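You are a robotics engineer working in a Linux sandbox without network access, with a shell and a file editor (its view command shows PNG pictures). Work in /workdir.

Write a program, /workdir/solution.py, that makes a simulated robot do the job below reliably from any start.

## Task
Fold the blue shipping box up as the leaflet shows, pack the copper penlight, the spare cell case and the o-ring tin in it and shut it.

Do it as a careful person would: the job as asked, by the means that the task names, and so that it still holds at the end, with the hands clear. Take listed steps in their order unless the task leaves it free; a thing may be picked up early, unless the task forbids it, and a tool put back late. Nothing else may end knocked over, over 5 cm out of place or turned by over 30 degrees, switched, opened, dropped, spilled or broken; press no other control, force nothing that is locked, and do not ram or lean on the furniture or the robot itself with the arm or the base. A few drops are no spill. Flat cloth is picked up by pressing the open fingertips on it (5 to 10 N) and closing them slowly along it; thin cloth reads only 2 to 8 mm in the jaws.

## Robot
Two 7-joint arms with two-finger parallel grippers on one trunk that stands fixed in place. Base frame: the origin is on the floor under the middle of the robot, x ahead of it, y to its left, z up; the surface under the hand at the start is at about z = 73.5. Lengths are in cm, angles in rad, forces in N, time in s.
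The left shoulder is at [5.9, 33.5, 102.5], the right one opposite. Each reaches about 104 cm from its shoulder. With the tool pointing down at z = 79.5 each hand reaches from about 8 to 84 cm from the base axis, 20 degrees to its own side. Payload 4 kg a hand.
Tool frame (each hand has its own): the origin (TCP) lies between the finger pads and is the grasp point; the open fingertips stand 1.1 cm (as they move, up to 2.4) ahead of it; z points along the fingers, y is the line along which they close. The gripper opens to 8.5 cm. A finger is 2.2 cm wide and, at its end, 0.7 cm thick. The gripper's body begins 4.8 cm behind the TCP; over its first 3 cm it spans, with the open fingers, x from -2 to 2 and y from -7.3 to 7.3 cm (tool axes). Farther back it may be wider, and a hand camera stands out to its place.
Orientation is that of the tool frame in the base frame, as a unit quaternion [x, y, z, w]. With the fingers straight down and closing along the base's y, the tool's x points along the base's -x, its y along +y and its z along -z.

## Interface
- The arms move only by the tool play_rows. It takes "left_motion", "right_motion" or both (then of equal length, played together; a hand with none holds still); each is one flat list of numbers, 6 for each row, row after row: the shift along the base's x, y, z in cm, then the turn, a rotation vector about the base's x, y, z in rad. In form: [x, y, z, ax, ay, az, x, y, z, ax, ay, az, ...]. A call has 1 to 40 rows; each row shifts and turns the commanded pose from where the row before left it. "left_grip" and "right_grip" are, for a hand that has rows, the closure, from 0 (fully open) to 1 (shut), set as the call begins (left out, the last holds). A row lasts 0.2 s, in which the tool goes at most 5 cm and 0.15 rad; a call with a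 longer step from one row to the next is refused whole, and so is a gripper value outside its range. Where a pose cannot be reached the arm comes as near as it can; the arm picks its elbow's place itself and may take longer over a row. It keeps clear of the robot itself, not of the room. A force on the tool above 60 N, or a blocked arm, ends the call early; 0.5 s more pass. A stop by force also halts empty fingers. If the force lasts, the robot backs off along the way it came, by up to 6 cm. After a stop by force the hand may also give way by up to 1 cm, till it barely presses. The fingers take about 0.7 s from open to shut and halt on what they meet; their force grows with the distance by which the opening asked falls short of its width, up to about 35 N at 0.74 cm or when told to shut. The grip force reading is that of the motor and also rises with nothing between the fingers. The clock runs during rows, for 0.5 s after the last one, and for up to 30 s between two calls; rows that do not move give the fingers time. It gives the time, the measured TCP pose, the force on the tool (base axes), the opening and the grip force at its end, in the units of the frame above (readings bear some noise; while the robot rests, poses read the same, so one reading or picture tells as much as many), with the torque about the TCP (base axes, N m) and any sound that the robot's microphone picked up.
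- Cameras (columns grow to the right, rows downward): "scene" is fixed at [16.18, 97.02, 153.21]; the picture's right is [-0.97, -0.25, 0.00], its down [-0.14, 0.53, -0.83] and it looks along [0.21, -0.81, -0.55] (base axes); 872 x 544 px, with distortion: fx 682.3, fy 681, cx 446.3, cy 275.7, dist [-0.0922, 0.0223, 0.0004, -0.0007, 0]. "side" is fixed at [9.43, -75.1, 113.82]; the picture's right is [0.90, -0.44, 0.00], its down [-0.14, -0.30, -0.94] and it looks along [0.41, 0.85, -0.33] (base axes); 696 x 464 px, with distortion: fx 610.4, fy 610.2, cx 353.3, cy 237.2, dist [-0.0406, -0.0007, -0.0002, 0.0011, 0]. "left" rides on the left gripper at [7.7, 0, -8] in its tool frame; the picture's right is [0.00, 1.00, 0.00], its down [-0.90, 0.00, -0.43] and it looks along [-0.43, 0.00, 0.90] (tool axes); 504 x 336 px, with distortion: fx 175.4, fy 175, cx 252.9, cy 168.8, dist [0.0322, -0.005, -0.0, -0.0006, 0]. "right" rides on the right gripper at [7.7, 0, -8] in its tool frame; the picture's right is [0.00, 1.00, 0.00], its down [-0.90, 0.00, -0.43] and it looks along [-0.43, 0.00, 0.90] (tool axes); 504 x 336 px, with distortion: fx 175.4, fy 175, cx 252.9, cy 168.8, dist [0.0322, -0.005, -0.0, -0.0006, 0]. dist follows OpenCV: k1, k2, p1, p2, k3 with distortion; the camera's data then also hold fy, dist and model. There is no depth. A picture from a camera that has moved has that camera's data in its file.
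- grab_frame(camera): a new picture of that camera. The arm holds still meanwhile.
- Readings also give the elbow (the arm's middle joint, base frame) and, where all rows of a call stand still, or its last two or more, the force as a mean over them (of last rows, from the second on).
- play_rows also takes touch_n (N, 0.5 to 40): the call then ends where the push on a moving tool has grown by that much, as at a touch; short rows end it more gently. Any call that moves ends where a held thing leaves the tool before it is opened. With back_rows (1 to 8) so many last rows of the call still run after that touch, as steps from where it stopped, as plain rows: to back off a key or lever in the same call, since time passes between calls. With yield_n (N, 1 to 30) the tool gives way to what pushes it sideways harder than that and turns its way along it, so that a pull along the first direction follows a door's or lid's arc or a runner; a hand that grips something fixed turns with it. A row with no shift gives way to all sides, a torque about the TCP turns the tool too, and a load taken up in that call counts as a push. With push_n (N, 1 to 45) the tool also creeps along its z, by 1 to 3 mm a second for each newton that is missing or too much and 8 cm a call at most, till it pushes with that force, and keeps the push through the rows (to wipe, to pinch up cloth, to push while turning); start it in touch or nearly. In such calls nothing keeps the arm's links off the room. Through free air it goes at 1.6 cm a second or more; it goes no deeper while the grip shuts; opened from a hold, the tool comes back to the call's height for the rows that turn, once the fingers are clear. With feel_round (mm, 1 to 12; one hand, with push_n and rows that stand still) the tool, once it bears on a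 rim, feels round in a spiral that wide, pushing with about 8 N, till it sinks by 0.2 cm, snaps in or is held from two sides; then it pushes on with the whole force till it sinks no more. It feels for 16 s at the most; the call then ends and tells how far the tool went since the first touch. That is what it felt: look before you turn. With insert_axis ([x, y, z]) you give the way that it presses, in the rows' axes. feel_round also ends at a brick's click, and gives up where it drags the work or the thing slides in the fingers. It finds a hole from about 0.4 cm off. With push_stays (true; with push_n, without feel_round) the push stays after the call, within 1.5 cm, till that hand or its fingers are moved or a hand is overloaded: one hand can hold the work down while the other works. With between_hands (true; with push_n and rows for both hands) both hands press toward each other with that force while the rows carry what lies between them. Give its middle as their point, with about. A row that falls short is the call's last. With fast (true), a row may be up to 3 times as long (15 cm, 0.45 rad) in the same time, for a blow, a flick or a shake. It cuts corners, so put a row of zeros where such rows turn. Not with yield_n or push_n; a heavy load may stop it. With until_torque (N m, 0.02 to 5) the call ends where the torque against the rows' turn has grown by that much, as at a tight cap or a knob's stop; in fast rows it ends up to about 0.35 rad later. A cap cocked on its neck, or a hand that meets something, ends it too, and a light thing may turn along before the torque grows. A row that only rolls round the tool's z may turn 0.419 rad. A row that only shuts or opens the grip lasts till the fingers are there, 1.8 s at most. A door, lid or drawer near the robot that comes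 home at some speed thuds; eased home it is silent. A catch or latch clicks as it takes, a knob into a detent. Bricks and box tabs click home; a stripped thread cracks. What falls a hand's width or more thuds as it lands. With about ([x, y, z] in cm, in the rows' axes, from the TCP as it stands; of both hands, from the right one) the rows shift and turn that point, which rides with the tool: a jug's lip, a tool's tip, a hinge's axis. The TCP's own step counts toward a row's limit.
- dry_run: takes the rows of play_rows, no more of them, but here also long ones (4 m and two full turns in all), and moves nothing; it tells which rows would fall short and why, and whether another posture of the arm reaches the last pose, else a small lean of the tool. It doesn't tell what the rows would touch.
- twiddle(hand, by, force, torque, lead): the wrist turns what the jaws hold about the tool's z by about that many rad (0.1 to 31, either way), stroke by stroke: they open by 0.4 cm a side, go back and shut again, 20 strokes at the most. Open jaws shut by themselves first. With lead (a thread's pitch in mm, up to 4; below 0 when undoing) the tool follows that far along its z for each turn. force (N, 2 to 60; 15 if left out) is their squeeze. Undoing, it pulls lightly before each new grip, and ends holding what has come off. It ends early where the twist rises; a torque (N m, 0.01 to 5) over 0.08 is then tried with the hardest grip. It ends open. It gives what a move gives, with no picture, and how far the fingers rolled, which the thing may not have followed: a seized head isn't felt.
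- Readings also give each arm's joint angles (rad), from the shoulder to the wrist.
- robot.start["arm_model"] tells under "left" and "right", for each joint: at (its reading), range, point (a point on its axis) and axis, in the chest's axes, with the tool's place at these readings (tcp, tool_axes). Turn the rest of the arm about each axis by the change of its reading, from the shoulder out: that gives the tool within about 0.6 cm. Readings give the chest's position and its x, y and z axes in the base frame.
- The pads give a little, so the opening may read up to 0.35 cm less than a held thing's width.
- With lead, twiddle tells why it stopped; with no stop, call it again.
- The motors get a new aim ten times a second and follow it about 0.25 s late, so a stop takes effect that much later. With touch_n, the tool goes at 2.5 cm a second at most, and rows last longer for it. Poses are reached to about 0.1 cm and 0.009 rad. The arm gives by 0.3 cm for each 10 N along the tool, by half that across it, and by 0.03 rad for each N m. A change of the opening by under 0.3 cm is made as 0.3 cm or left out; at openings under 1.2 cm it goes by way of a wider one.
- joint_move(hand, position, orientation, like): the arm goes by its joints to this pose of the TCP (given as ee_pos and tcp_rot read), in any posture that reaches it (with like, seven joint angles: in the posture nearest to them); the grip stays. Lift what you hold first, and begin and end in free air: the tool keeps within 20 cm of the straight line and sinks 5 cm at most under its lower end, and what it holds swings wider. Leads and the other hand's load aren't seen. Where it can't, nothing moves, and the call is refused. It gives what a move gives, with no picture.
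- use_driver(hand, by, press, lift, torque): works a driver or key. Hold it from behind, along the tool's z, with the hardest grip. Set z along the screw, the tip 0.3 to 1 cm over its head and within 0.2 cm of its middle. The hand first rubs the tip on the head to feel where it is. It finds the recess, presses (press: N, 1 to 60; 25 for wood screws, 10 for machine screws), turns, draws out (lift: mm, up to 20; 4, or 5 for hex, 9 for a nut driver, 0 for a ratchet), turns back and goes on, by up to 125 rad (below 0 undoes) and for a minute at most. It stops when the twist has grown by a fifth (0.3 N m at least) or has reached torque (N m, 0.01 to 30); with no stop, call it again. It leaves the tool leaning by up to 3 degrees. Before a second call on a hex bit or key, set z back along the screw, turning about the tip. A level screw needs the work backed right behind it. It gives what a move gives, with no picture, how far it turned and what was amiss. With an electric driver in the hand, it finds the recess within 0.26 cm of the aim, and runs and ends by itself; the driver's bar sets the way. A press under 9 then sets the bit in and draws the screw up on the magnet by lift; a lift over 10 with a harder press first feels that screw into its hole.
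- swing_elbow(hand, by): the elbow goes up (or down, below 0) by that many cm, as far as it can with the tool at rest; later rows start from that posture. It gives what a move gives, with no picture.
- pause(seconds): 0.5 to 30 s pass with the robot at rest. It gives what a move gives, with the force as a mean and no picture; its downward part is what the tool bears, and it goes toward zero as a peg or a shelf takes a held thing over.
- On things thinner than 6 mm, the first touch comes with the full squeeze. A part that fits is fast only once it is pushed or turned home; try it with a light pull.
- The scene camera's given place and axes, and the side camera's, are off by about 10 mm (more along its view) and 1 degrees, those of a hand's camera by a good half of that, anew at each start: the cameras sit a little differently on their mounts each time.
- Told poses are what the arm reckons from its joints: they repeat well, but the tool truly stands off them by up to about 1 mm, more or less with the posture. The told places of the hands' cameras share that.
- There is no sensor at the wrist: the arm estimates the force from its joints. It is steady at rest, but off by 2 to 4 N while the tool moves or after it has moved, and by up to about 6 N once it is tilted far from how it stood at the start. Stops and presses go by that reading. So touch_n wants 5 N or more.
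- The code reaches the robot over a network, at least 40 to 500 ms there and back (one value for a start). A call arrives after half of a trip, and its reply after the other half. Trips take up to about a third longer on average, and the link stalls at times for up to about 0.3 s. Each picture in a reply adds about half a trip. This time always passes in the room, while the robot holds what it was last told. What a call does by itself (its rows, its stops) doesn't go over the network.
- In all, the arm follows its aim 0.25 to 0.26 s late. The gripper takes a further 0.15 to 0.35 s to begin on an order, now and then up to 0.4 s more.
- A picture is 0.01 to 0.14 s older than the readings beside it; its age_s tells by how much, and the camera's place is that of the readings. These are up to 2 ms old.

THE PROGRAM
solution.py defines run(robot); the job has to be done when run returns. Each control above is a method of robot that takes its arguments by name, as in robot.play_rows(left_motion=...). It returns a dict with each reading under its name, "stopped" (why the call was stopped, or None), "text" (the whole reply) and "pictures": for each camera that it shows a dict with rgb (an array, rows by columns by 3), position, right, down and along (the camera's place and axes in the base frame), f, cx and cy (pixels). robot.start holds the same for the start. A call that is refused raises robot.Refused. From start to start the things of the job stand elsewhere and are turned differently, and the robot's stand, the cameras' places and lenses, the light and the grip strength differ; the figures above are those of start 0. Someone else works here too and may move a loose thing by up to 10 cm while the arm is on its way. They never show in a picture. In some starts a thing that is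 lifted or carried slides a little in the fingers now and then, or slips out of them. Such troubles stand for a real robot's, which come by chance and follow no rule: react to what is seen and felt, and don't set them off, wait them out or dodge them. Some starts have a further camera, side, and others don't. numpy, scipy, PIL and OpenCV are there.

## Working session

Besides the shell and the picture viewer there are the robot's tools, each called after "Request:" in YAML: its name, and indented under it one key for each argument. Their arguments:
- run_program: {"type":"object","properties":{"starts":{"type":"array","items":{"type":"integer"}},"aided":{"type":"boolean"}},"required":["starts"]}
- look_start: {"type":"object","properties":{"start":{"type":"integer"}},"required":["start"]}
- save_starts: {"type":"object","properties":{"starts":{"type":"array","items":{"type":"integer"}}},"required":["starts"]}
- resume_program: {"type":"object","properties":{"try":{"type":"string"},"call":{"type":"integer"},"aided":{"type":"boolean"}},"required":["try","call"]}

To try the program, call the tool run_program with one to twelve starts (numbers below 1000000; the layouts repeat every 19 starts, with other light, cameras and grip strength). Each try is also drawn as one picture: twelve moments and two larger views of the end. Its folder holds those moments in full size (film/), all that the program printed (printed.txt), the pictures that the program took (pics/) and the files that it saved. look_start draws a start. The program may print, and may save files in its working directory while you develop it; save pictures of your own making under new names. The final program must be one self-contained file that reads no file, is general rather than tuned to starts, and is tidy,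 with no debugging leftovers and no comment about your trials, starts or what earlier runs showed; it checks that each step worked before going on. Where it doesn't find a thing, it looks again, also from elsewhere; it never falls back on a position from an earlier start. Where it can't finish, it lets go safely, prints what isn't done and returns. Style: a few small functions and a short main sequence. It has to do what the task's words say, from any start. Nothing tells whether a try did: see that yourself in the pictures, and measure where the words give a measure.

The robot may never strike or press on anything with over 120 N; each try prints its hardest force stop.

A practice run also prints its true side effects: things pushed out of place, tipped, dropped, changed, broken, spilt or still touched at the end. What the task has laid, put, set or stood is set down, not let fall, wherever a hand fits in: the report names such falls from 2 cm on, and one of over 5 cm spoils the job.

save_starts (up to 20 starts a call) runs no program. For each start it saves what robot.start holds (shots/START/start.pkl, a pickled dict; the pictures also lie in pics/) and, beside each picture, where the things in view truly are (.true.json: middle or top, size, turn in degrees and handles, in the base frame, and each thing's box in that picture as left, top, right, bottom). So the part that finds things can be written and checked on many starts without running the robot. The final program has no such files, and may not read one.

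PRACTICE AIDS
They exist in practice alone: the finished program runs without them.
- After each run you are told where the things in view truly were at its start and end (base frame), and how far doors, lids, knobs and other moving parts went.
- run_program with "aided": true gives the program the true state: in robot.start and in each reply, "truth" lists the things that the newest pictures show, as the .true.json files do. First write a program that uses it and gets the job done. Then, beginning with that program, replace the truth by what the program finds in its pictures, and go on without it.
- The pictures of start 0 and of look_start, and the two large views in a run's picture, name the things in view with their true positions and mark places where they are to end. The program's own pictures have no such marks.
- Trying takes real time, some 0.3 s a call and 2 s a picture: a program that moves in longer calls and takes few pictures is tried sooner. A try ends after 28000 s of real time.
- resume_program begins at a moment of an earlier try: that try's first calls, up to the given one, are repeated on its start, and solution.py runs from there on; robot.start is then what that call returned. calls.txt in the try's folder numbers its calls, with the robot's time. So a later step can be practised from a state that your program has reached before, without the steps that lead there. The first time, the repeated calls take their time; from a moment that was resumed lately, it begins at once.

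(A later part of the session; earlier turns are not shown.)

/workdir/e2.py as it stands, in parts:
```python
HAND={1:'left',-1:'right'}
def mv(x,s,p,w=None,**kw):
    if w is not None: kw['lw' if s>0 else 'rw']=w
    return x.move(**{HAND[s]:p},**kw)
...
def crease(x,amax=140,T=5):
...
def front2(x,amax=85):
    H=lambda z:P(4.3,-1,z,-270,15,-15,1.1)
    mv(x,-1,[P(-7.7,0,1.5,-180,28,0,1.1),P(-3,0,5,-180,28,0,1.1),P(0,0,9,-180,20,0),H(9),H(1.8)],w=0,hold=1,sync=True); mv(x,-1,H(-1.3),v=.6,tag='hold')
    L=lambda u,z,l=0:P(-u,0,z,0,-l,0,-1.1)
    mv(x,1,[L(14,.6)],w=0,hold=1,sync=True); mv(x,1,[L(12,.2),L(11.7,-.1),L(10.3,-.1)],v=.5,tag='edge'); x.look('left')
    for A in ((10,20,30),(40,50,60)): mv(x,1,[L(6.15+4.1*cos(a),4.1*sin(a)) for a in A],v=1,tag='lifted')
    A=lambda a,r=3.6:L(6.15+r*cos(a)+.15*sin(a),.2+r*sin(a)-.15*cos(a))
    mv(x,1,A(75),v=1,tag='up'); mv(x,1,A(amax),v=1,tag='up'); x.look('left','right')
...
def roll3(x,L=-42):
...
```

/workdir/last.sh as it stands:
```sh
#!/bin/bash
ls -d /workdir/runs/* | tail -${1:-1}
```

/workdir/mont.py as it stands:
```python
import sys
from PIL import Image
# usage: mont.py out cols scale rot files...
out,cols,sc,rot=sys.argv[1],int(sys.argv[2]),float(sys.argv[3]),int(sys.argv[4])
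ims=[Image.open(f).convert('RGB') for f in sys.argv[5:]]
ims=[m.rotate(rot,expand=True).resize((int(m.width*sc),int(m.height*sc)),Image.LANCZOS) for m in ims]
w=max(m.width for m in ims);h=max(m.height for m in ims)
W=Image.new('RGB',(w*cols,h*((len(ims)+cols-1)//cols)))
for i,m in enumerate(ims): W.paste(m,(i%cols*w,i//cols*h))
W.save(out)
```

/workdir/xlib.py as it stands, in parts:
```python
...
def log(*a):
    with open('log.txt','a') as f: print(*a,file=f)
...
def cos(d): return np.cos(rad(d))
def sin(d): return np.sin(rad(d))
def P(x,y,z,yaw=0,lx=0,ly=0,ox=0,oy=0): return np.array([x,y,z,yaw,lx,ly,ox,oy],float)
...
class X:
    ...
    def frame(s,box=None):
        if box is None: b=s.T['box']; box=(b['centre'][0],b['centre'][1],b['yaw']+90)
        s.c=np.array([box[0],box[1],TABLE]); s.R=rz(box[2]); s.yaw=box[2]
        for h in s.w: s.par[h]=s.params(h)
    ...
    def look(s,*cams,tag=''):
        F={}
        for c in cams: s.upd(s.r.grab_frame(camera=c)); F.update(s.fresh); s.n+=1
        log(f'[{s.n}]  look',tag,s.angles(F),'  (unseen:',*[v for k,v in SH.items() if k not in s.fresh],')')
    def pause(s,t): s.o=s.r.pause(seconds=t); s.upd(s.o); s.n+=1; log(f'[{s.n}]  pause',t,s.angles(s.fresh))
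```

Request:
resume_program:
  try: "020_start7"
  call: 103
  aided: true

```text
start 7: the program ran to its end; ended at 221 s after 10 calls; force stops 0; side effects: box is still touched; box inner is still touched; picture: runs/021_start7/film.png
truly, at the start (base frame, cm): blue shipping box middle [44.4, -1.7, 73.6], turned -91.0 degrees; copper penlight middle [54.6, 16.9, 74.5], turned 6.0 degrees; blue shipping box inside top [44.5, -1.7, 73.8], turned -91.0 degrees; spare cell case middle [58.6, -24.8, 74.4], turned -50.0 degrees; o-ring tin middle [32.0, -28.5, 74.4], turned -46.0 degrees; blue shipping box left back ear middle [53.1, 9.7, 73.6], turned to 0.0 degrees (shut 90.0, open 0.0); yellow fuse middle [50.5, 29.5, 75.6], turned -90.0 degrees; blue shipping box left side middle [44.6, 9.9, 73.6], turned to 0.0 degrees (shut 90.0, open 0.0); blue shipping box left lid wing middle [61.5, 8.4, 73.6], turned to 0.0 degrees (shut 90.0, open 0.0); fuse stand middle [50.5, 29.5, 74.2], turned -90.0 degrees; ribbed parts rest middle [45.0, -41.5, 74.1], turned -90.0 degrees; lamp thumb nut middle [46.5, -55.0, 82.3], turned -90.0 degrees; pack cell middle [37.6, 30.8, 77.1], turned -90.0 degrees; burnt board middle [55.5, -41.5, 74.9], turned -90.0 degrees; blue shipping box left front ear middle [35.9, 10.0, 73.6], turned to -0.0 degrees (shut 90.0, open 0.0); blue shipping box back wall middle [52.9, -1.9, 73.6], turned to -0.0 degrees (shut 90.0, open 0.0)
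truly, at the end (base frame, cm): blue shipping box middle [45.7, -1.9, 73.6], turned -88.0 degrees; copper penlight middle [55.3, 17.5, 74.5], turned -15.0 degrees; blue shipping box inside top [45.9, -1.9, 73.8], turned -88.0 degrees; spare cell case middle [58.6, -24.8, 74.4], turned -50.0 degrees; o-ring tin middle [32.0, -28.5, 74.4], turned -46.0 degrees; blue shipping box inner wall middle [41.2, -2.0, 77.1], turned to 100.0 degrees (shut 90.0, open 0.0); blue shipping box front wall middle [39.4, -2.1, 76.1], turned to 87.5 degrees (shut 90.0, open 0.0); blue shipping box wall top middle [39.6, -2.1, 78.7], turned to 45.4 degrees (shut 90.0, open 0.0); blue shipping box back wall middle [54.3, -1.6, 73.6], turned to 0.0 degrees (shut 90.0, open 0.0); blue shipping box left front ear middle [39.6, 4.3, 76.2], turned to 89.3 degrees (shut 90.0, open 0.0); blue shipping box right back ear middle [52.1, -8.3, 76.2], turned to 81.9 degrees (shut 90.0, open 0.0); blue shipping box left back ear middle [51.6, 4.9, 76.2], turned to 83.9 degrees (shut 90.0, open 0.0); blue shipping box right front ear middle [40.0, -8.4, 76.2], turned to 89.3 degrees (shut 90.0, open 0.0); blue shipping box left side middle [45.4, 7.4, 76.1], turned to 87.1 degrees (shut 90.0, open 0.0); blue shipping box right side middle [46.0, -11.1, 76.1], turned to 87.2 degrees (shut 90.0, open 0.0); blue shipping box lid middle [62.3, -1.3, 73.7], turned to -0.0 degrees (shut 90.0, open 0.0)
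truly, parts that move: blue shipping box left back ear turns from 90 (shut) to 0 (open) degrees: 0 at the start, 0 to 84.3 on the way, 83.9 at the end; blue shipping box left side turns from 90 (shut) to 0 (open) degrees: 0 at the start, 0 to 87.9 on the way, 87.1 at the end; blue shipping box left lid wing turns from 90 (shut) to 0 (open) degrees: 0 at the start, 0 to 0 on the way, 0 at the end; blue shipping box left front ear turns from 90 (shut) to 0 (open) degrees: -0 at the start, -0 to 98.6 on the way, 89.3 at the end; blue shipping box back wall turns from 90 (shut) to 0 (open) degrees: -0 at the start, -0.2 to 2.9 on the way, 0 at the end; blue shipping box wall top turns from 90 (shut) to 0 (open) degrees: 14.4 at the start, 13.1 to 60.5 on the way, 45.4 at the end; blue shipping box inner wall turns from 90 (shut) to 0 (open) degrees: 60.6 at the start, 56.9 to 123.9 on the way, 100 at the end; blue shipping box front wall turns from 90 (shut) to 0 (open) degrees: 76.3 at the start, 35.5 to 90.6 on the way, 87.5 at the end
```

```bash
cd /workdir && d=$(./last.sh) && cat $d/log.txt && ls $d/pics/*.png
```

```text
[1] open l:-5.70,1.01,2.03 F -0,-0,-0 w1.9 | box -0.3,-0.2,0.2 0 tilt1  LS=87 RS=87 LFE=90 RFE=90 LBE=84 RBE=82 FW=90 TOP=45 IW=117 BW=1
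[2] pinch l:-5.84,1.03,2.01 F -2,-2,0 w1.0 | box 0.0,-0.2,0.2 0 tilt1  FW=91 TOP=56 IW=122
[3] down l:-5.70,1.00,1.75 F -2,-0,4 w0.9 | box 0.2,-0.2,-0.0 0 tilt0  TOP=59 IW=121 BW=0
[4] down l:-5.70,1.00,1.74 F -4,2,15 w0.9 | 
[5] down l:-5.72,0.99,1.65 F -5,4,22 w0.9 | TOP=60 IW=119
[6] down l:-5.71,0.89,1.27 F -5,3,22 w0.9 | box 0.2,-0.2,0.1 0 tilt0 
time: 218.1
left_ee_pos: [39.99, -0.98, 77.22]
left_tcp_rot: [0.697, 0.717, -0.002, 0.008]
left_wrist_force: [-4.9, 3.3, 22.5]
left_wrist_torque: [0.17, 0.14, 0.05]
left_width: 0.91
left_grasp_force: 14.8
left_joint angles: [0.984, 0.763, 0.318, 1.754, -0.361, 0.667, -2.068]
left_elbow: [22.6, 9.0, 132.73]
right_ee_pos: [50.4, -2.14, 76.37]
right_tcp_rot: [0.702, -0.689, -0.181, -0.005]
right_wrist_force: [-0.7, -0.8, 0.2]
right_wrist_torque: [-0.16, -0.13, 0.05]
right_width: 0.0
right_grasp_force: 23.6
right_joint angles: [-0.103, 1.325, -1.22, 1.361, 0.881, 1.169, -2.599]
right_elbow: [46.32, -38.09, 113.3]
left joints allow a turn about the tool's z of: [6.283, -1.571]
chest position: [-0.05, 0.01, 102.48]
chest axes: [[1.0, 0.0, 0.0004], [0.0, 1.0, -0.0001], [-0.0004, 0.0001, 1.0]]
[7]  look  |    (unseen: FLAP LW RW )
[8] open l:-5.72,1.02,1.65 F 1,-2,1 w5.0 | box -0.1,-0.2,-0.0 0 tilt0  FW=88 TOP=45 IW=100
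[10]  look  |    (unseen: FLAP LW RW )
/workdir/runs/021_start7/pics/143_left.png
/workdir/runs/021_start7/pics/145_left.png
/workdir/runs/021_start7/pics/146_right.png
```

```bash
cd /workdir && cat > m.py <<'EOF'
def run(robot):
    x=X(robot,(45.9,-1.9,2))
    G=lambda z,l=10:P(-5.8,3.5,z,270,0,l)
    H=lambda z:P(-5.5,-3,z,-270,0,-12,1.1)
    mv(x,1,P(-5.8,1,2.2,270),w=2.2,hold=3,tag='open')
    mv(x,1,G(1.6),v=.5)
    mv(x,1,G(1.6),w=.8,hold=4,tag='pinch')
    mv(x,-1,[P(4,-1,9,-270,10,-15),H(9),H(6.5)],hold=1,sync=True)
    for z in (5.5,5.0,4.6,4.2,3.8,3.4):
        o=mv(x,-1,H(z),v=.25,hold=1,tag='down')
    x.look('left')
    mv(x,-1,H(7))
    mv(x,1,G(1.8),w=5,hold=3,tag='open')
    x.look('left','right')
EOF
cat xlib.py e2.py m.py > solution.py
```

```text
(no output)
```

Request:
resume_program:
  try: "021_start7"
  call: 106
  aided: true

```text
start 7: the program ran to its end; ended at 234 s after 15 calls; force stops 0; side effects: none; picture: runs/022_start7/film.png
truly, at the start (base frame, cm): blue shipping box middle [44.4, -1.7, 73.6], turned -91.0 degrees; copper penlight middle [54.6, 16.9, 74.5], turned 6.0 degrees; blue shipping box inside top [44.5, -1.7, 73.8], turned -91.0 degrees; spare cell case middle [58.6, -24.8, 74.4], turned -50.0 degrees; o-ring tin middle [32.0, -28.5, 74.4], turned -46.0 degrees; blue shipping box left back ear middle [53.1, 9.7, 73.6], turned to 0.0 degrees (shut 90.0, open 0.0); yellow fuse middle [50.5, 29.5, 75.6], turned -90.0 degrees; blue shipping box left side middle [44.6, 9.9, 73.6], turned to 0.0 degrees (shut 90.0, open 0.0); blue shipping box left lid wing middle [61.5, 8.4, 73.6], turned to 0.0 degrees (shut 90.0, open 0.0); fuse stand middle [50.5, 29.5, 74.2], turned -90.0 degrees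; ribbed parts rest middle [45.0, -41.5, 74.1], turned -90.0 degrees; lamp thumb nut middle [46.5, -55.0, 82.3], turned -90.0 degrees; pack cell middle [37.6, 30.8, 77.1], turned -90.0 degrees; burnt board middle [55.5, -41.5, 74.9], turned -90.0 degrees; blue shipping box left front ear middle [35.9, 10.0, 73.6], turned to -0.0 degrees (shut 90.0, open 0.0); blue shipping box back wall middle [52.9, -1.9, 73.6], turned to -0.0 degrees (shut 90.0, open 0.0)
truly, at the end (base frame, cm): blue shipping box middle [45.9, -0.4, 73.7], turned -88.0 degrees; copper penlight middle [55.3, 17.5, 74.5], turned -15.0 degrees; blue shipping box inside top [46.1, -0.4, 73.8], turned -88.0 degrees; spare cell case middle [58.6, -24.8, 74.4], turned -50.0 degrees; o-ring tin middle [32.0, -28.5, 74.4], turned -46.0 degrees; blue shipping box inner wall middle [40.4, -0.6, 76.2], turned to 100.7 degrees (shut 90.0, open 0.0); blue shipping box front wall middle [39.7, -0.6, 76.1], turned to 89.5 degrees (shut 90.0, open 0.0); blue shipping box wall top middle [40.1, -0.6, 78.5], turned to 78.2 degrees (shut 90.0, open 0.0); blue shipping box left front ear middle [39.9, 5.7, 76.1], turned to 89.6 degrees (shut 90.0, open 0.0); blue shipping box right front ear middle [40.3, -6.8, 76.1], turned to 89.6 degrees (shut 90.0, open 0.0); blue shipping box left side middle [45.6, 8.8, 76.1], turned to 88.8 degrees (shut 90.0, open 0.0); blue shipping box right side middle [46.2, -9.6, 76.1], turned to 88.8 degrees (shut 90.0, open 0.0); blue shipping box left back ear middle [51.8, 6.3, 76.1], turned to 83.9 degrees (shut 90.0, open 0.0); blue shipping box right back ear middle [52.3, -6.7, 76.1], turned to 81.8 degrees (shut 90.0, open 0.0); blue shipping box back wall middle [54.5, -0.1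, 73.7], turned to -0.0 degrees (shut 90.0, open 0.0); blue shipping box lid middle [62.5, 0.2, 73.7], turned to -0.0 degrees (shut 90.0, open 0.0)
truly, parts that move: blue shipping box left back ear turns from 90 (shut) to 0 (open) degrees: 0 at the start, 0 to 84 on the way, 83.9 at the end; blue shipping box left side turns from 90 (shut) to 0 (open) degrees: 0 at the start, 0 to 88.8 on the way, 88.8 at the end; blue shipping box left lid wing turns from 90 (shut) to 0 (open) degrees: 0 at the start, 0 to 0.1 on the way, 0.1 at the end; blue shipping box left front ear turns from 90 (shut) to 0 (open) degrees: -0 at the start, -0 to 90 on the way, 89.6 at the end; blue shipping box back wall turns from 90 (shut) to 0 (open) degrees: -0 at the start, -0.6 to 1.1 on the way, -0 at the end; blue shipping box inner wall turns from 90 (shut) to 0 (open) degrees: 122 at the start, 100.2 to 122 on the way, 100.7 at the end; blue shipping box wall top turns from 90 (shut) to 0 (open) degrees: 57.2 at the start, 44.8 to 80.2 on the way, 78.2 at the end; blue shipping box front wall turns from 90 (shut) to 0 (open) degrees: 90.6 at the start, 88.8 to 90.6 on the way, 89.5 at the end
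```

```bash
cd /workdir && d=$(./last.sh) && cat $d/log.txt && ls $d/pics/*.png
```

```text
[1] open l:-5.79,0.93,2.11 F 1,-1,2 w2.3 | box -0.4,-0.2,-0.0 1 tilt0  LS=87 RS=87 LFE=90 LBE=84 RBE=82 FW=89 TOP=46 IW=110
[3] pinch l:-5.89,3.50,1.40 F -2,-0,1 w1.1 | box -0.0,1.6,-0.0 0 tilt0  FW=90 TOP=55 IW=121
[5] down r:-5.42,-2.93,5.50 F -0,1,0 w0.0 | box 0.1,1.6,0.1 0 tilt0  TOP=58 IW=120
[6] down r:-5.36,-2.94,5.23 F -1,-0,6 w0.0 | 
[7] down r:-5.30,-2.93,5.16 F -0,-2,13 w0.0 | TOP=60
[8] down r:-5.28,-2.91,5.08 F -1,-3,18 w0.0 | box 0.1,1.6,-0.0 0 tilt0  TOP=64 IW=116
  !! heard click, click
[9] down r:-5.21,-2.90,4.88 F -2,-3,23 w0.0 | box 0.1,1.6,0.1 0 tilt0  LS=89 RS=89 TOP=80 IW=100
[10] down r:-5.02,-2.80,4.47 F 2,-0,22 w0.0 | box -0.0,1.5,0.1 -1 tilt0  FW=90
[11]  look  |    (unseen: RFE FLAP LW )
[13] open l:-5.82,3.53,1.55 F 0,-2,1 w5.0 | box 0.1,1.5,0.1 0 tilt0  TOP=78
[15]  look  | RFE=90   (unseen: FLAP LW RW )
/workdir/runs/022_start7/pics/152_left.png
/workdir/runs/022_start7/pics/155_left.png
/workdir/runs/022_start7/pics/156_right.png
```

```bash
cd /workdir
cat >> e2.py <<'EOF'
def wing(x,s,amax=140,T=3):
    H=lambda z:P(17,-s*2,z,-s*270,0,-s*20,1.1)
    mv(x,-s,[H(9),H(1.5)],w=0,hold=1,sync=True); mv(x,-s,H(-1.0),v=.6,tag='hold')
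    L=lambda y,z:P(17.8,s*y,z,s*270,0,0,-1.1)
    mv(x,s,[L(14,9),L(13.7,.6)],w=0,hold=1,sync=True); mv(x,s,[L(13.6,-0.15),L(11.9,-.15)],v=.5,tag='edge'); x.look(HAND[s])
    mv(x,s,[L(8.68+3.2*cos(a),3.2*sin(a)) for a in range(10,61,10)],v=1,tag='lifted')
    A=lambda a,r=3.0:L(8.68+r*cos(a)+.15*sin(a),.2+r*sin(a)-.15*cos(a))
    mv(x,s,[A(a) for a in np.linspace(75,amax,6)],v=1.2,tag='over')
    x.pause(T)
    mv(x,s,[A(a) for a in (120,100,80,60)]+[L(12,4),L(12,9)],v=1.5,tag='rel')
    mv(x,-s,[H(9),P(17,-s*14,9,-s*270)])
def flap(x,amax=150,T=3):
    H=lambda z:P(15,-1,z,-270,-10,-20,1.1)
    mv(x,-1,[H(9),H(1.5)],w=0,hold=1,sync=True); mv(x,-1,H(-1.0),v=.6,tag='hold')
    L=lambda u,z:P(u,1,z,180,0,0,-1.1)
    mv(x,1,[L(27.5,9),L(27.2,.6)],w=0,hold=1,sync=True); mv(x,1,[L(27.1,-0.15),L(25.4,-.15)],v=.5,tag='edge'); x.look('left')
    mv(x,1,[L(22.27+3.15*cos(a),3.15*sin(a)) for a in range(10,61,10)],v=1,tag='lifted')
    A=lambda a,r=3.0:L(22.27+r*cos(a)+.15*sin(a),.2+r*sin(a)-.15*cos(a))
    mv(x,1,[A(a) for a in np.linspace(75,amax,6)],v=1.2,tag='over')
    x.pause(T)
    mv(x,1,[A(a) for a in (120,100,80,60)]+[L(26,4)],v=1.5,tag='rel')
    mv(x,-1,H(9))
EOF
cat > m.py <<'EOF'
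def run(robot):
    x=X(robot,(45.95,-0.4,2))
    mv(x,-1,P(0,-16,10,-270))
    mv(x,1,P(-5.8,0,2,270),v=1)
    mv(x,1,P(-5.8,0,2,270),w=0,hold=5,tag='grip')
    mv(x,1,P(-12.8,0,2,270),v=1.5,hold=1,tag='drag')
    mv(x,1,P(-12.8,0,2,270),w=4,hold=4); mv(x,1,P(-12.8,0,9,270)); mv(x,1,P(5,14,9,270)); x.look('left')
    x.frame(); log(x.c,x.yaw)
    wing(x,1); wing(x,-1); flap(x)
    x.look('scene')
EOF
cat xlib.py e2.py m.py > solution.py
```

```text
(no output)
```

Request:
resume_program:
  try: "022_start7"
  call: 121
  aided: true

```text
start 7: the program ran to its end; ended at 308 s after 39 calls; force stops 0; side effects: none; picture: runs/023_start7/film.png
truly, at the start (base frame, cm): blue shipping box middle [44.4, -1.7, 73.6], turned -91.0 degrees; copper penlight middle [54.6, 16.9, 74.5], turned 6.0 degrees; blue shipping box inside top [44.5, -1.7, 73.8], turned -91.0 degrees; spare cell case middle [58.6, -24.8, 74.4], turned -50.0 degrees; o-ring tin middle [32.0, -28.5, 74.4], turned -46.0 degrees; blue shipping box left back ear middle [53.1, 9.7, 73.6], turned to 0.0 degrees (shut 90.0, open 0.0); yellow fuse middle [50.5, 29.5, 75.6], turned -90.0 degrees; blue shipping box left side middle [44.6, 9.9, 73.6], turned to 0.0 degrees (shut 90.0, open 0.0); blue shipping box left lid wing middle [61.5, 8.4, 73.6], turned to 0.0 degrees (shut 90.0, open 0.0); fuse stand middle [50.5, 29.5, 74.2], turned -90.0 degrees; ribbed parts rest middle [45.0, -41.5, 74.1], turned -90.0 degrees; lamp thumb nut middle [46.5, -55.0, 82.3], turned -90.0 degrees; pack cell middle [37.6, 30.8, 77.1], turned -90.0 degrees; burnt board middle [55.5, -41.5, 74.9], turned -90.0 degrees; blue shipping box left front ear middle [35.9, 10.0, 73.6], turned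 to -0.0 degrees (shut 90.0, open 0.0); blue shipping box back wall middle [52.9, -1.9, 73.6], turned to -0.0 degrees (shut 90.0, open 0.0)
truly, at the end (base frame, cm): blue shipping box middle [39.1, -0.6, 73.7], turned -87.0 degrees; copper penlight middle [54.8, 17.7, 74.5], turned -20.0 degrees; blue shipping box inside top [39.2, -0.5, 73.8], turned -87.0 degrees; spare cell case middle [58.6, -24.8, 74.4], turned -50.0 degrees; o-ring tin middle [32.0, -28.5, 74.4], turned -46.0 degrees; blue shipping box lid flap middle [61.6, 0.5, 75.6], turned to 80.6 degrees (shut 90.0, open 0.0); blue shipping box lid middle [55.7, 0.2, 73.7], turned to 0.0 degrees (shut 90.0, open 0.0); blue shipping box right lid wing middle [56.4, -8.8, 75.4], turned to 77.2 degrees (shut 90.0, open 0.0); blue shipping box back wall middle [47.6, -0.1, 73.7], turned to -0.1 degrees (shut 90.0, open 0.0); blue shipping box right back ear middle [45.6, -6.8, 76.1], turned to 81.7 degrees (shut 90.0, open 0.0); blue shipping box left lid wing middle [55.5, 9.3, 75.4], turned to 76.8 degrees (shut 90.0, open 0.0); blue shipping box left back ear middle [44.9, 6.3, 76.1], turned to 83.8 degrees (shut 90.0, open 0.0); leaflet middle [82.6, 0.2, 86.8], turned -87.0 degrees; blue shipping box right side middle [39.5, -9.7, 76.1], turned to 88.7 degrees (shut 90.0, open 0.0); blue shipping box left side middle [38.6, 8.6, 76.1], turned to 88.7 degrees (shut 90.0, open 0.0); blue shipping box wall top middle [33.2, -0.8, 78.5], turned to 76.4 degrees (shut 90.0, open 0.0)
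truly, parts that move: blue shipping box left back ear turns from 90 (shut) to 0 (open) degrees: 0 at the start, 0 to 84 on the way, 83.8 at the end; blue shipping box left side turns from 90 (shut) to 0 (open) degrees: 0 at the start, 0 to 88.8 on the way, 88.7 at the end; blue shipping box left lid wing turns from 90 (shut) to 0 (open) degrees: 0 at the start, 0 to 136.2 on the way, 76.8 at the end; blue shipping box left front ear turns from 90 (shut) to 0 (open) degrees: -0 at the start, -0 to 90 on the way, 89.6 at the end; blue shipping box back wall turns from 90 (shut) to 0 (open) degrees: -0 at the start, -0.6 to 1.1 on the way, -0.1 at the end; blue shipping box inner wall turns from 90 (shut) to 0 (open) degrees: 122 at the start, 100.2 to 122 on the way, 102.5 at the end; blue shipping box wall top turns from 90 (shut) to 0 (open) degrees: 57.2 at the start, 44.8 to 80.2 on the way, 76.4 at the end; blue shipping box front wall turns from 90 (shut) to 0 (open) degrees: 90.6 at the start, 88.8 to 90.6 on the way, 89.6 at the end
```

```bash
cd /workdir && d=$(./last.sh) && cat $d/log.txt && ls $d/pics/*.png
```

```text
[3] grip l:-5.80,-0.06,2.00 F -1,-2,-1 w1.0 | box 0.1,-0.0,0.1 0 tilt0  LS=89 RS=89 LFE=90 RFE=90 LBE=84 RBE=82 FW=90 TOP=78 IW=102
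[4] drag l:-12.86,-0.07,2.02 F -0,-1,1 w1.0 | box -7.0,0.0,0.1 0 tilt0 
[8]  look  |    (unseen: LFE FW TOP IW FLAP )
[39.  -0.6 73.5] 2.0
[10] hold r:17.02,-2.03,0.15 F -6,-4,20 w0.0 | box home
[12] edge l:17.89,12.67,-0.11 F -2,10,3 w0.0 | 
[13]  look  |    (unseen: LFE RFE FW TOP IW )
[14] lifted l:17.92,11.04,3.16 F -2,9,7 w0.0 | LW=54
[15] over l:17.82,6.50,2.29 F 1,1,2 w0.0 | LW=136
[16]  pause 3 | 
[17] rel l:17.81,12.00,9.02 F 0,-1,1 w0.0 | LW=77
[20] hold l:17.12,1.96,0.14 F -6,3,20 w0.0 | TOP=76
[22] edge r:17.80,-12.80,-0.06 F -3,-12,5 w0.0 | 
[23]  look  |    (unseen: LFE RFE FW )
[24] lifted r:17.90,-10.66,2.90 F -1,-4,3 w0.0 | box 0.2,0.2,0.1 0 tilt0  RW=62
[25] over r:17.86,-6.53,2.31 F -1,0,2 w0.0 | RW=136
[26]  pause 3 | 
[27] rel r:17.77,-11.98,9.07 F -1,1,1 w0.0 | RW=77
[30] hold r:15.08,-1.02,0.14 F -5,-3,20 w0.0 | 
[32] edge l:26.29,1.13,0.09 F 13,-3,-1 w0.0 | box home FLAP=3
[33]  look  | box 0.1,0.1,0.1 1 tilt0    (unseen: LFE RFE FW TOP )
[34] lifted l:24.52,1.22,3.25 F 7,0,5 w0.0 | FLAP=57
[35] over l:19.91,1.00,2.10 F -1,-2,3 w0.0 | FLAP=141
[36]  pause 3 | FLAP=142
[37] rel l:26.10,1.03,4.00 F -1,-0,-0 w0.0 | FLAP=81
[39]  look  | box 0.1,-0.0,0.1 1 tilt0    (unseen: LFE RFE FW IW )
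/workdir/runs/023_start7/pics/157_right.png
/workdir/runs/023_start7/pics/166_left.png
/workdir/runs/023_start7/pics/171_left.png
/workdir/runs/023_start7/pics/183_right.png
/workdir/runs/023_start7/pics/194_left.png
/workdir/runs/023_start7/pics/201_scene.png
```

```bash
cd /workdir && cat >> e2.py <<'EOF'
def lid(x):
    G=lambda z:P(-5.8,-1,z,-270,0,-15)
    mv(x,-1,[P(10,-1,10,-270,0,-15),G(10)],w=3.5,hold=1,sync=True); mv(x,-1,G(2.2)); mv(x,-1,G(2.2),w=0,hold=4); mv(x,-1,G(1.8),v=.4,tag='hold')
    L=lambda u,z,l=0:P(u,0,z,180,l,0,-1.1)
    mv(x,1,[L(25,.6)],w=0,hold=1,sync=True); mv(x,1,[L(23,-0.1),L(21.2,-.1)],v=.5,tag='edge')
    for A in ((5,10,20,30),(40,50,60),(70,80,88)): mv(x,1,[L(6.15+15.1*cos(a),15.1*sin(a)) for a in A],v=1.2,tag='lifted')
    x.look('scene')
    A=lambda a,r=10:L(6.15-r*sin(a)+.15*cos(a),4.95+r*cos(a)+.15*sin(a),np.interp(a,[0,45],[5,10]))
    for a in (15,30,45): mv(x,1,A(a),v=1.2,tag=f'over {a}')
    x.look('right','scene')
EOF
cat > m.py <<'EOF'
def run(robot):
    x=X(robot,(39.1,-0.6,2.7))
    lid(x)
EOF
cat xlib.py e2.py m.py > solution.py
```

```text
(no output)
```

Request:
resume_program:
  try: "023_start7"
  call: 159
  aided: true

```text
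start 7: the program ran to its end; ended at 330 s after 15 calls; force stops 0; side effects: box front is still touched; box inner is still touched; picture: runs/024_start7/film.png
truly, at the start (base frame, cm): blue shipping box middle [44.4, -1.7, 73.6], turned -91.0 degrees; copper penlight middle [54.6, 16.9, 74.5], turned 6.0 degrees; blue shipping box inside top [44.5, -1.7, 73.8], turned -91.0 degrees; spare cell case middle [58.6, -24.8, 74.4], turned -50.0 degrees; o-ring tin middle [32.0, -28.5, 74.4], turned -46.0 degrees; blue shipping box left back ear middle [53.1, 9.7, 73.6], turned to 0.0 degrees (shut 90.0, open 0.0); yellow fuse middle [50.5, 29.5, 75.6], turned -90.0 degrees; blue shipping box left side middle [44.6, 9.9, 73.6], turned to 0.0 degrees (shut 90.0, open 0.0); blue shipping box left lid wing middle [61.5, 8.4, 73.6], turned to 0.0 degrees (shut 90.0, open 0.0); fuse stand middle [50.5, 29.5, 74.2], turned -90.0 degrees; ribbed parts rest middle [45.0, -41.5, 74.1], turned -90.0 degrees; lamp thumb nut middle [46.5, -55.0, 82.3], turned -90.0 degrees; pack cell middle [37.6, 30.8, 77.1], turned -90.0 degrees; burnt board middle [55.5, -41.5, 74.9], turned -90.0 degrees; blue shipping box left front ear middle [35.9, 10.0, 73.6], turned to -0.0 degrees (shut 90.0, open 0.0); blue shipping box back wall middle [52.9, -1.9, 73.6], turned to -0.0 degrees (shut 90.0, open 0.0)
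truly, at the end (base frame, cm): blue shipping box middle [39.2, -0.5, 73.6], turned -87.0 degrees; copper penlight middle [54.8, 17.7, 74.5], turned -20.0 degrees; blue shipping box inside top [39.3, -0.5, 73.8], turned -87.0 degrees; spare cell case middle [58.6, -24.8, 74.4], turned -50.0 degrees; o-ring tin middle [32.0, -28.5, 74.4], turned -46.0 degrees; blue shipping box wall top middle [33.3, -0.8, 78.5], turned to 76.2 degrees (shut 90.0, open 0.0); blue shipping box inner wall middle [33.6, -0.7, 76.2], turned to 104.1 degrees (shut 90.0, open 0.0); blue shipping box front wall middle [33.0, -0.8, 76.1], turned to 89.8 degrees (shut 90.0, open 0.0); blue shipping box right front ear middle [33.6, -7.0, 76.1], turned to 89.6 degrees (shut 90.0, open 0.0); blue shipping box left front ear middle [33.0, 5.5, 76.1], turned to 89.6 degrees (shut 90.0, open 0.0); blue shipping box right side middle [39.6, -9.7, 76.1], turned to 88.7 degrees (shut 90.0, open 0.0); blue shipping box left side middle [38.7, 8.7, 76.1], turned to 88.7 degrees (shut 90.0, open 0.0); blue shipping box right back ear middle [45.7, -6.7, 76.1], turned to 81.8 degrees (shut 90.0, open 0.0); blue shipping box left back ear middle [44.9, 6.4, 76.1], turned to 83.8 degrees (shut 90.0, open 0.0); blue shipping box back wall middle [47.7, 0.0, 73.8], turned to 4.1 degrees (shut 90.0, open 0.0); blue shipping box lid middle [55.4, 0.4, 75.8], turned to 15.0 degrees (shut 90.0, open 0.0)
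truly, parts that move: blue shipping box left back ear turns from 90 (shut) to 0 (open) degrees: 0 at the start, 0 to 83.9 on the way, 83.8 at the end; blue shipping box left side turns from 90 (shut) to 0 (open) degrees: 0 at the start, 0 to 88.8 on the way, 88.7 at the end; blue shipping box left lid wing turns from 90 (shut) to 0 (open) degrees: 0 at the start, 0 to 136.2 on the way, 76.8 at the end; blue shipping box left front ear turns from 90 (shut) to 0 (open) degrees: -0 at the start, -0 to 90 on the way, 89.6 at the end; blue shipping box back wall turns from 90 (shut) to 0 (open) degrees: -0 at the start, -0.2 to 4.1 on the way, 4.1 at the end; blue shipping box inner wall turns from 90 (shut) to 0 (open) degrees: 100.7 at the start, 100.7 to 104.1 on the way, 104.1 at the end; blue shipping box front wall turns from 90 (shut) to 0 (open) degrees: 89.5 at the start, 89.5 to 90.5 on the way, 89.8 at the end; blue shipping box wall top turns from 90 (shut) to 0 (open) degrees: 78.2 at the start, 76.2 to 78.2 on the way, 76.2 at the end
```

```bash
cd /workdir && d=$(./last.sh) && cat $d/log.txt && ls $d/pics/*.png $d/film
```

```text
[4] hold r:-5.78,-0.89,2.20 F -2,-2,10 w1.0 | LS=89 RS=89 LFE=90 RFE=90 RBE=82 FW=90 TOP=76 IW=104 FLAP=80 LW=77
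[6] edge l:21.99,0.23,0.21 F 11,-1,-0 w0.0 | box -0.3,0.1,-0.0 0 tilt0  LID=1 FLAP=93 RW=77
[7] lifted l:19.55,0.16,7.79 F 4,-1,1 w0.0 | LID=24 FLAP=85
[8] lifted l:13.69,0.01,13.16 F 1,-1,-1 w0.0 | box -0.1,0.1,0.1 0 tilt1  LID=46 FLAP=82
[9] lifted l:6.61,0.00,15.15 F 0,-1,-0 w0.0 | box home LBE=84 BW=4 LID=15
[10]  look  |    (unseen: FLAP LW RW )
[11] over 15 l:3.64,0.04,14.74 F -1,-4,-0 w0.0 | 
[12] over 30 l:1.24,0.04,13.73 F -1,-3,-0 w0.0 | 
[13] over 45 l:-0.95,0.04,12.16 F -0,-2,-1 w0.0 | 
[15]  look  |    (unseen: FLAP LW RW )
/workdir/runs/024_start7/pics/212_scene.png
/workdir/runs/024_start7/pics/216_right.png
/workdir/runs/024_start7/pics/217_scene.png

/workdir/runs/024_start7/film:
00_233s.png
01_248s.png
02_248s.png
03_264s.png
04_279s.png
05_295s.png
06_295s.png
07_312s.png
08_326s.png
09_330s.png
10_330s.png
11_330s.png
```

```bash
cd /workdir && cat >> e2.py <<'EOF'
def lid2(x):
    L=lambda u,z,l=0:P(u,0,z,180,l,0,-1.1)
    mv(x,1,[L(25,14),L(23,.6)],w=0,hold=1,sync=True)
    for A in ((14,20,30),(40,50,60),(70,80,90,100)): mv(x,1,[L(6.15+16*cos(a),16*sin(a)-np.interp(a,[14,70],[3.4,1.2])) for a in A],v=1.2,tag='lifted')
    x.look('scene')
    A=lambda a,r=10:L(6.15-r*sin(a)+.15*cos(a),4.95+r*cos(a)+.15*sin(a),0)
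    for a in (30,45): mv(x,1,A(a),v=1.2,tag=f'over {a}')
    x.look('right','scene')
    mv(x,1,A(55),v=1.2,tag=f'over 55')
    x.look('right')
EOF
cat > m.py <<'EOF'
def run(robot):
    x=X(robot,(39.15,-0.5,2.9))
    lid2(x)
EOF
cat xlib.py e2.py m.py > solution.py
```

```text
(no output)
```

Request:
resume_program:
  try: "024_start7"
  call: 172
  aided: true

```text
start 7: the program ran to its end; ended at 345 s after 11 calls; force stops 0; side effects: box front is still touched; box inner is still touched; box lid is still touched; box flap is still touched; picture: runs/025_start7/film.png
truly, at the start (base frame, cm): blue shipping box middle [44.4, -1.7, 73.6], turned -91.0 degrees; copper penlight middle [54.6, 16.9, 74.5], turned 6.0 degrees; blue shipping box inside top [44.5, -1.7, 73.8], turned -91.0 degrees; spare cell case middle [58.6, -24.8, 74.4], turned -50.0 degrees; o-ring tin middle [32.0, -28.5, 74.4], turned -46.0 degrees; blue shipping box left back ear middle [53.1, 9.7, 73.6], turned to 0.0 degrees (shut 90.0, open 0.0); yellow fuse middle [50.5, 29.5, 75.6], turned -90.0 degrees; blue shipping box left side middle [44.6, 9.9, 73.6], turned to 0.0 degrees (shut 90.0, open 0.0); blue shipping box left lid wing middle [61.5, 8.4, 73.6], turned to 0.0 degrees (shut 90.0, open 0.0); fuse stand middle [50.5, 29.5, 74.2], turned -90.0 degrees; ribbed parts rest middle [45.0, -41.5, 74.1], turned -90.0 degrees; lamp thumb nut middle [46.5, -55.0, 82.3], turned -90.0 degrees; pack cell middle [37.6, 30.8, 77.1], turned -90.0 degrees; burnt board middle [55.5, -41.5, 74.9], turned -90.0 degrees; blue shipping box left front ear middle [35.9, 10.0, 73.6], turned to -0.0 degrees (shut 90.0, open 0.0); blue shipping box back wall middle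 [52.9, -1.9, 73.6], turned to -0.0 degrees (shut 90.0, open 0.0)
truly, at the end (base frame, cm): blue shipping box middle [38.4, -0.5, 73.6], turned -86.0 degrees; copper penlight middle [54.8, 17.7, 74.5], turned -20.0 degrees; blue shipping box inside top [38.6, -0.5, 73.8], turned -86.0 degrees; spare cell case middle [58.6, -24.8, 74.4], turned -50.0 degrees; o-ring tin middle [32.0, -28.5, 74.4], turned -46.0 degrees; blue shipping box wall top middle [32.6, -0.9, 78.5], turned to 76.1 degrees (shut 90.0, open 0.0); blue shipping box inner wall middle [32.9, -0.9, 76.2], turned to 104.2 degrees (shut 90.0, open 0.0); blue shipping box front wall middle [32.2, -0.9, 76.1], turned to 89.6 degrees (shut 90.0, open 0.0); blue shipping box lid flap middle [38.4, -0.5, 86.9], turned to 73.9 degrees (shut 90.0, open 0.0); blue shipping box right front ear middle [33.0, -7.2, 76.1], turned to 89.6 degrees (shut 90.0, open 0.0); blue shipping box lid middle [43.3, -0.2, 82.8], turned to 56.8 degrees (shut 90.0, open 0.0); blue shipping box left front ear middle [32.1, 5.4, 76.1], turned to 89.6 degrees (shut 90.0, open 0.0); blue shipping box right side middle [39.0, -9.7, 76.1], turned to 88.3 degrees (shut 90.0, open 0.0); blue shipping box left lid wing middle [41.1, 8.9, 82.1], turned to 75.4 degrees (shut 90.0, open 0.0); blue shipping box right lid wing middle [42.4, -9.4, 82.1], turned to 75.7 degrees (shut 90.0, open 0.0); blue shipping box left side middle [37.8, 8.7, 76.1], turned to 88.3 degrees (shut 90.0, open 0.0)
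truly, parts that move: blue shipping box left back ear turns from 90 (shut) to 0 (open) degrees: 0 at the start, 0 to 83.8 on the way, 83.8 at the end; blue shipping box left side turns from 90 (shut) to 0 (open) degrees: 0 at the start, 0 to 88.7 on the way, 88.3 at the end; blue shipping box left lid wing turns from 90 (shut) to 0 (open) degrees: 0 at the start, 0 to 76.8 on the way, 75.4 at the end; blue shipping box left front ear turns from 90 (shut) to 0 (open) degrees: -0 at the start, -0 to 90 on the way, 89.6 at the end; blue shipping box back wall turns from 90 (shut) to 0 (open) degrees: -0 at the start, -0.1 to 4.1 on the way, 4.1 at the end; blue shipping box lid flap turns from 90 (shut) to 0 (open) degrees: 80.6 at the start, 73.9 to 93.3 on the way, 73.9 at the end; blue shipping box lid turns from 90 (shut) to 0 (open) degrees: 0 at the start, 0 to 57 on the way, 56.8 at the end; blue shipping box right lid wing turns from 90 (shut) to 0 (open) degrees: 77.2 at the start, 75.7 to 77.2 on the way, 75.7 at the end
```

```bash
cd /workdir && d=$(./last.sh) && cat $d/log.txt && ls $d/pics/*.png && python mont.py /tmp/m.png 2 1.3 180 $(ls $d/pics/*right.png | tail -2)
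```

```text
[2] lifted l:19.96,0.02,5.23 F 1,-3,-1 w0.0 | LS=89 RS=89 LFE=90 RBE=82 FW=90 TOP=76 IW=104 LID=26 FLAP=81 LW=77 RW=77
[3] lifted l:14.13,0.05,12.27 F 1,-2,-1 w0.0 | box 0.1,0.1,0.2 0 tilt1  LID=45
[4] lifted l:3.39,-0.00,14.51 F 2,-3,0 w0.0 | box 0.2,0.1,0.1 0 tilt1  RBE=87 LID=53
[5]  look  |    (unseen: RFE LBE BW )
[6] over 30 l:1.98,0.04,14.07 F 10,-2,5 w0.0 | box 0.1,0.1,0.2 0 tilt1  LID=56 FLAP=80
[7] over 45 l:1.28,0.07,13.81 F 26,2,24 w0.0 | box -0.7,0.0,0.1 1 tilt0  LID=57 FLAP=76
[9]  look  | RFE=90   (unseen: LBE RBE BW )
[10] over 55 l:1.19,0.07,13.77 F 36,7,44 w0.0 | box -0.7,0.0,-0.0 1 tilt0  FLAP=74 LW=76 RW=76
[11]  look  |    (unseen: LBE RBE BW )
/workdir/runs/025_start7/pics/223_scene.png
/workdir/runs/025_start7/pics/226_right.png
/workdir/runs/025_start7/pics/227_scene.png
/workdir/runs/025_start7/pics/229_right.png
```

View /tmp/m.png

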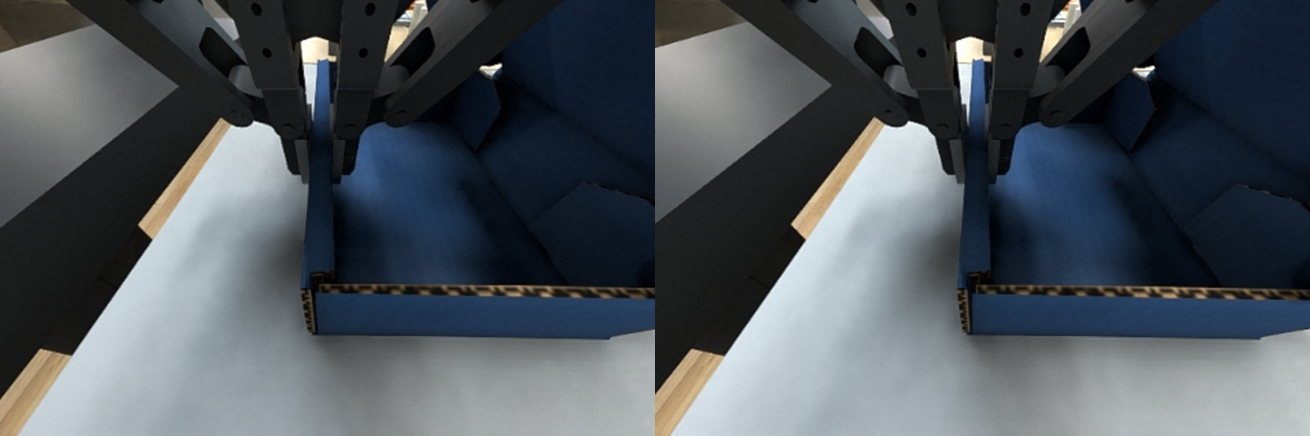

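```bash
cd /workdir && cat > m.py <<'EOF'
def run(robot):
    x=X(robot,(39.3,-0.45,2.9))
    L=lambda u,z,l=0:P(u,0,z,180,l,0,-1.1)
    mv(x,1,[L(16,13),L(32,13)],tag='off'); x.look('left')
    G=lambda z,u=-5.8:P(u,-1,z,-270,0,-15)
    mv(x,-1,G(2.2,2.2),v=1.5,hold=1,tag='drag'); x.frame(); log(x.c,x.yaw)
    mv(x,-1,G(1.8),v=.4,tag='hold')
    mv(x,1,[L(24,6,25),L(18,2,40),L(12,1.5,40)],tag='under'); x.look('left')
    for a,l in ((40,40),(60,25),(75,10),(90,0)):
        mv(x,1,L(6.3+4*cos(a),4*sin(a)-.5,l),v=.8,tag=f'bw {a}')
    x.look('left','scene')
EOF
cat xlib.py e2.py m.py > solution.py
```

```text
(no output)
```

Request:
resume_program:
  try: "025_start7"
  call: 176
  aided: true

```text
start 7: the program ran to its end; ended at 359 s after 12 calls; force stops 3, the hardest at 70 N; side effects: box front is still touched; box inner is still touched; box lid is still touched; picture: runs/026_start7/film.png
truly, at the start (base frame, cm): blue shipping box middle [44.4, -1.7, 73.6], turned -91.0 degrees; copper penlight middle [54.6, 16.9, 74.5], turned 6.0 degrees; blue shipping box inside top [44.5, -1.7, 73.8], turned -91.0 degrees; spare cell case middle [58.6, -24.8, 74.4], turned -50.0 degrees; o-ring tin middle [32.0, -28.5, 74.4], turned -46.0 degrees; blue shipping box left back ear middle [53.1, 9.7, 73.6], turned to 0.0 degrees (shut 90.0, open 0.0); yellow fuse middle [50.5, 29.5, 75.6], turned -90.0 degrees; blue shipping box left side middle [44.6, 9.9, 73.6], turned to 0.0 degrees (shut 90.0, open 0.0); blue shipping box left lid wing middle [61.5, 8.4, 73.6], turned to 0.0 degrees (shut 90.0, open 0.0); fuse stand middle [50.5, 29.5, 74.2], turned -90.0 degrees; ribbed parts rest middle [45.0, -41.5, 74.1], turned -90.0 degrees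; lamp thumb nut middle [46.5, -55.0, 82.3], turned -90.0 degrees; pack cell middle [37.6, 30.8, 77.1], turned -90.0 degrees; burnt board middle [55.5, -41.5, 74.9], turned -90.0 degrees; blue shipping box left front ear middle [35.9, 10.0, 73.6], turned to -0.0 degrees (shut 90.0, open 0.0); blue shipping box back wall middle [52.9, -1.9, 73.6], turned to -0.0 degrees (shut 90.0, open 0.0)
truly, at the end (base frame, cm): blue shipping box middle [47.5, -0.1, 73.7], turned -87.0 degrees; copper penlight middle [54.8, 17.7, 74.5], turned -20.0 degrees; blue shipping box inside top [47.7, -0.1, 73.8], turned -87.0 degrees; spare cell case middle [58.6, -24.8, 74.4], turned -50.0 degrees; o-ring tin middle [32.0, -28.5, 74.4], turned -46.0 degrees; blue shipping box wall top middle [41.7, -0.4, 78.6], turned to 75.9 degrees (shut 90.0, open 0.0); blue shipping box inner wall middle [42.0, -0.4, 76.3], turned to 104.4 degrees (shut 90.0, open 0.0); blue shipping box front wall middle [41.3, -0.5, 76.1], turned to 89.8 degrees (shut 90.0, open 0.0); blue shipping box lid flap middle [54.6, 0.2, 84.8], turned to 80.7 degrees (shut 90.0, open 0.0); blue shipping box right front ear middle [42.0, -6.7, 76.1], turned to 89.6 degrees (shut 90.0, open 0.0); blue shipping box lid middle [57.5, 0.4, 79.2], turned to 99.5 degrees (shut 90.0, open 0.0); blue shipping box right side middle [48.0, -9.3, 76.1], turned to 88.6 degrees (shut 90.0, open 0.0); blue shipping box left lid wing middle [55.3, 9.4, 79.2], turned to 76.8 degrees (shut 90.0, open 0.0); blue shipping box left side middle [47.1, 9.1, 76.1], turned to 88.6 degrees (shut 90.0, open 0.0); blue shipping box right lid wing middle [56.2, -8.8, 79.2], turned to 77.1 degrees (shut 90.0, open 0.0); blue shipping box right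 back ear middle [54.0, -6.4, 76.1], turned to 82.5 degrees (shut 90.0, open 0.0)
truly, parts that move: blue shipping box left back ear turns from 90 (shut) to 0 (open) degrees: 0 at the start, 0 to 84.9 on the way, 84.8 at the end; blue shipping box left side turns from 90 (shut) to 0 (open) degrees: 0 at the start, 0 to 88.7 on the way, 88.6 at the end; blue shipping box left lid wing turns from 90 (shut) to 0 (open) degrees: 0 at the start, 0 to 76.8 on the way, 76.8 at the end; blue shipping box left front ear turns from 90 (shut) to 0 (open) degrees: -0 at the start, -0 to 90 on the way, 89.6 at the end; blue shipping box back wall turns from 90 (shut) to 0 (open) degrees: -0 at the start, -0 to 23.6 on the way, 23.6 at the end; blue shipping box wall top turns from 90 (shut) to 0 (open) degrees: 76.2 at the start, 75.9 to 76.2 on the way, 75.9 at the end; blue shipping box inner wall turns from 90 (shut) to 0 (open) degrees: 104.1 at the start, 104.1 to 104.4 on the way, 104.4 at the end; blue shipping box front wall turns from 90 (shut) to 0 (open) degrees: 89.9 at the start, 89.7 to 90.5 on the way, 89.8 at the end
```

```bash
cd /workdir && d=$(./last.sh) && cat $d/log.txt && ls $d/pics/*.png && python - <<EOF
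from PIL import Image
import glob
f=sorted(glob.glob('$d/pics/*scene.png'))[-1]
Image.open(f).save('/tmp/m.png')
EOF
```

```text
  !! left hand out of reach, approached as far as the arm can row 10 (row 10: joint 4 at its end (1 is at the shoulder); short by 2.3 cm and 0.0 rad)
[1] off l:30.71,-0.01,12.94 F -0,-1,-0 w0.0 | LS=89 RS=89 LFE=90 RFE=90 LBE=85 RBE=82 FW=90 TOP=76 IW=104 FLAP=81
[2]  look  | BW=24   (unseen: LFE LID LW RW )
[3] drag r:2.11,-1.06,2.11 F -2,0,7 w1.0 | box 8.0,-0.1,-0.0 0 tilt0  LID=24
[47.3 -0.1 73.5] 3.0
[4] hold r:-5.83,-0.97,2.10 F -3,-0,16 w1.0 | box home
  !! left hand out of reach, approached as far as the arm can row 1 (row 1: joint 4 at its end (1 is at the shoulder); short by 2.6 cm and 0.14 rad)
[5] under l:22.66,-0.00,12.87 F -0,-1,0 w0.0 | 
[6]  look  |    (unseen: LFE BW LW RW )
  !! left hand out of reach, approached as far as the arm can row 2 (row 2: joint 4 at its end (1 is at the shoulder); short by 0.6 cm and 0.035 rad)
[7] bw 40 l:21.96,0.14,12.33 F -1,-2,-0 w0.0 | LW=77
  !! stopped stopped in row 16 (left hand): the force on the tool passed its limit at 67 N (the readings are from after the stop); the commanded pose is now the measured one
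  !! stops so far 1, the hardest at 67 N
  !! stopped in row 16 (left hand) the force on the tool passed its limit at 67 N (the readings are from after the stop); the commanded pose is now the measured one
[8] bw 60 l:14.86,0.17,10.70 F 1,-2,2 w0.0 | LID=75 RW=77
  !! stopped stopped in row 10 (left hand): the force on the tool passed its limit at 70 N (the readings are from after the stop); the commanded pose is now the measured one
  !! stops so far 2, the hardest at 70 N
  !! stopped in row 10 (left hand) the force on the tool passed its limit at 70 N (the readings are from after the stop); the commanded pose is now the measured one
[9] bw 75 l:12.63,0.19,11.12 F -0,-1,3 w0.0 | box 0.2,-0.0,0.1 0 tilt0  LID=88
  !! stopped stopped in row 9 (left hand): the force on the tool passed its limit at 69 N (the readings are from after the stop); the commanded pose is now the measured one
  !! stops so far 3, the hardest at 70 N
  !! stopped in row 9 (left hand) the force on the tool passed its limit at 69 N (the readings are from after the stop); the commanded pose is now the measured one
[10] bw 90 l:10.38,0.17,11.12 F 0,-2,5 w0.0 | box home LID=99
[12]  look  | box 0.2,-0.0,0.1 0 tilt0    (unseen: LFE LBE BW )
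/workdir/runs/026_start7/pics/224_left.png
/workdir/runs/026_start7/pics/229_left.png
/workdir/runs/026_start7/pics/234_left.png
/workdir/runs/026_start7/pics/235_scene.png
```

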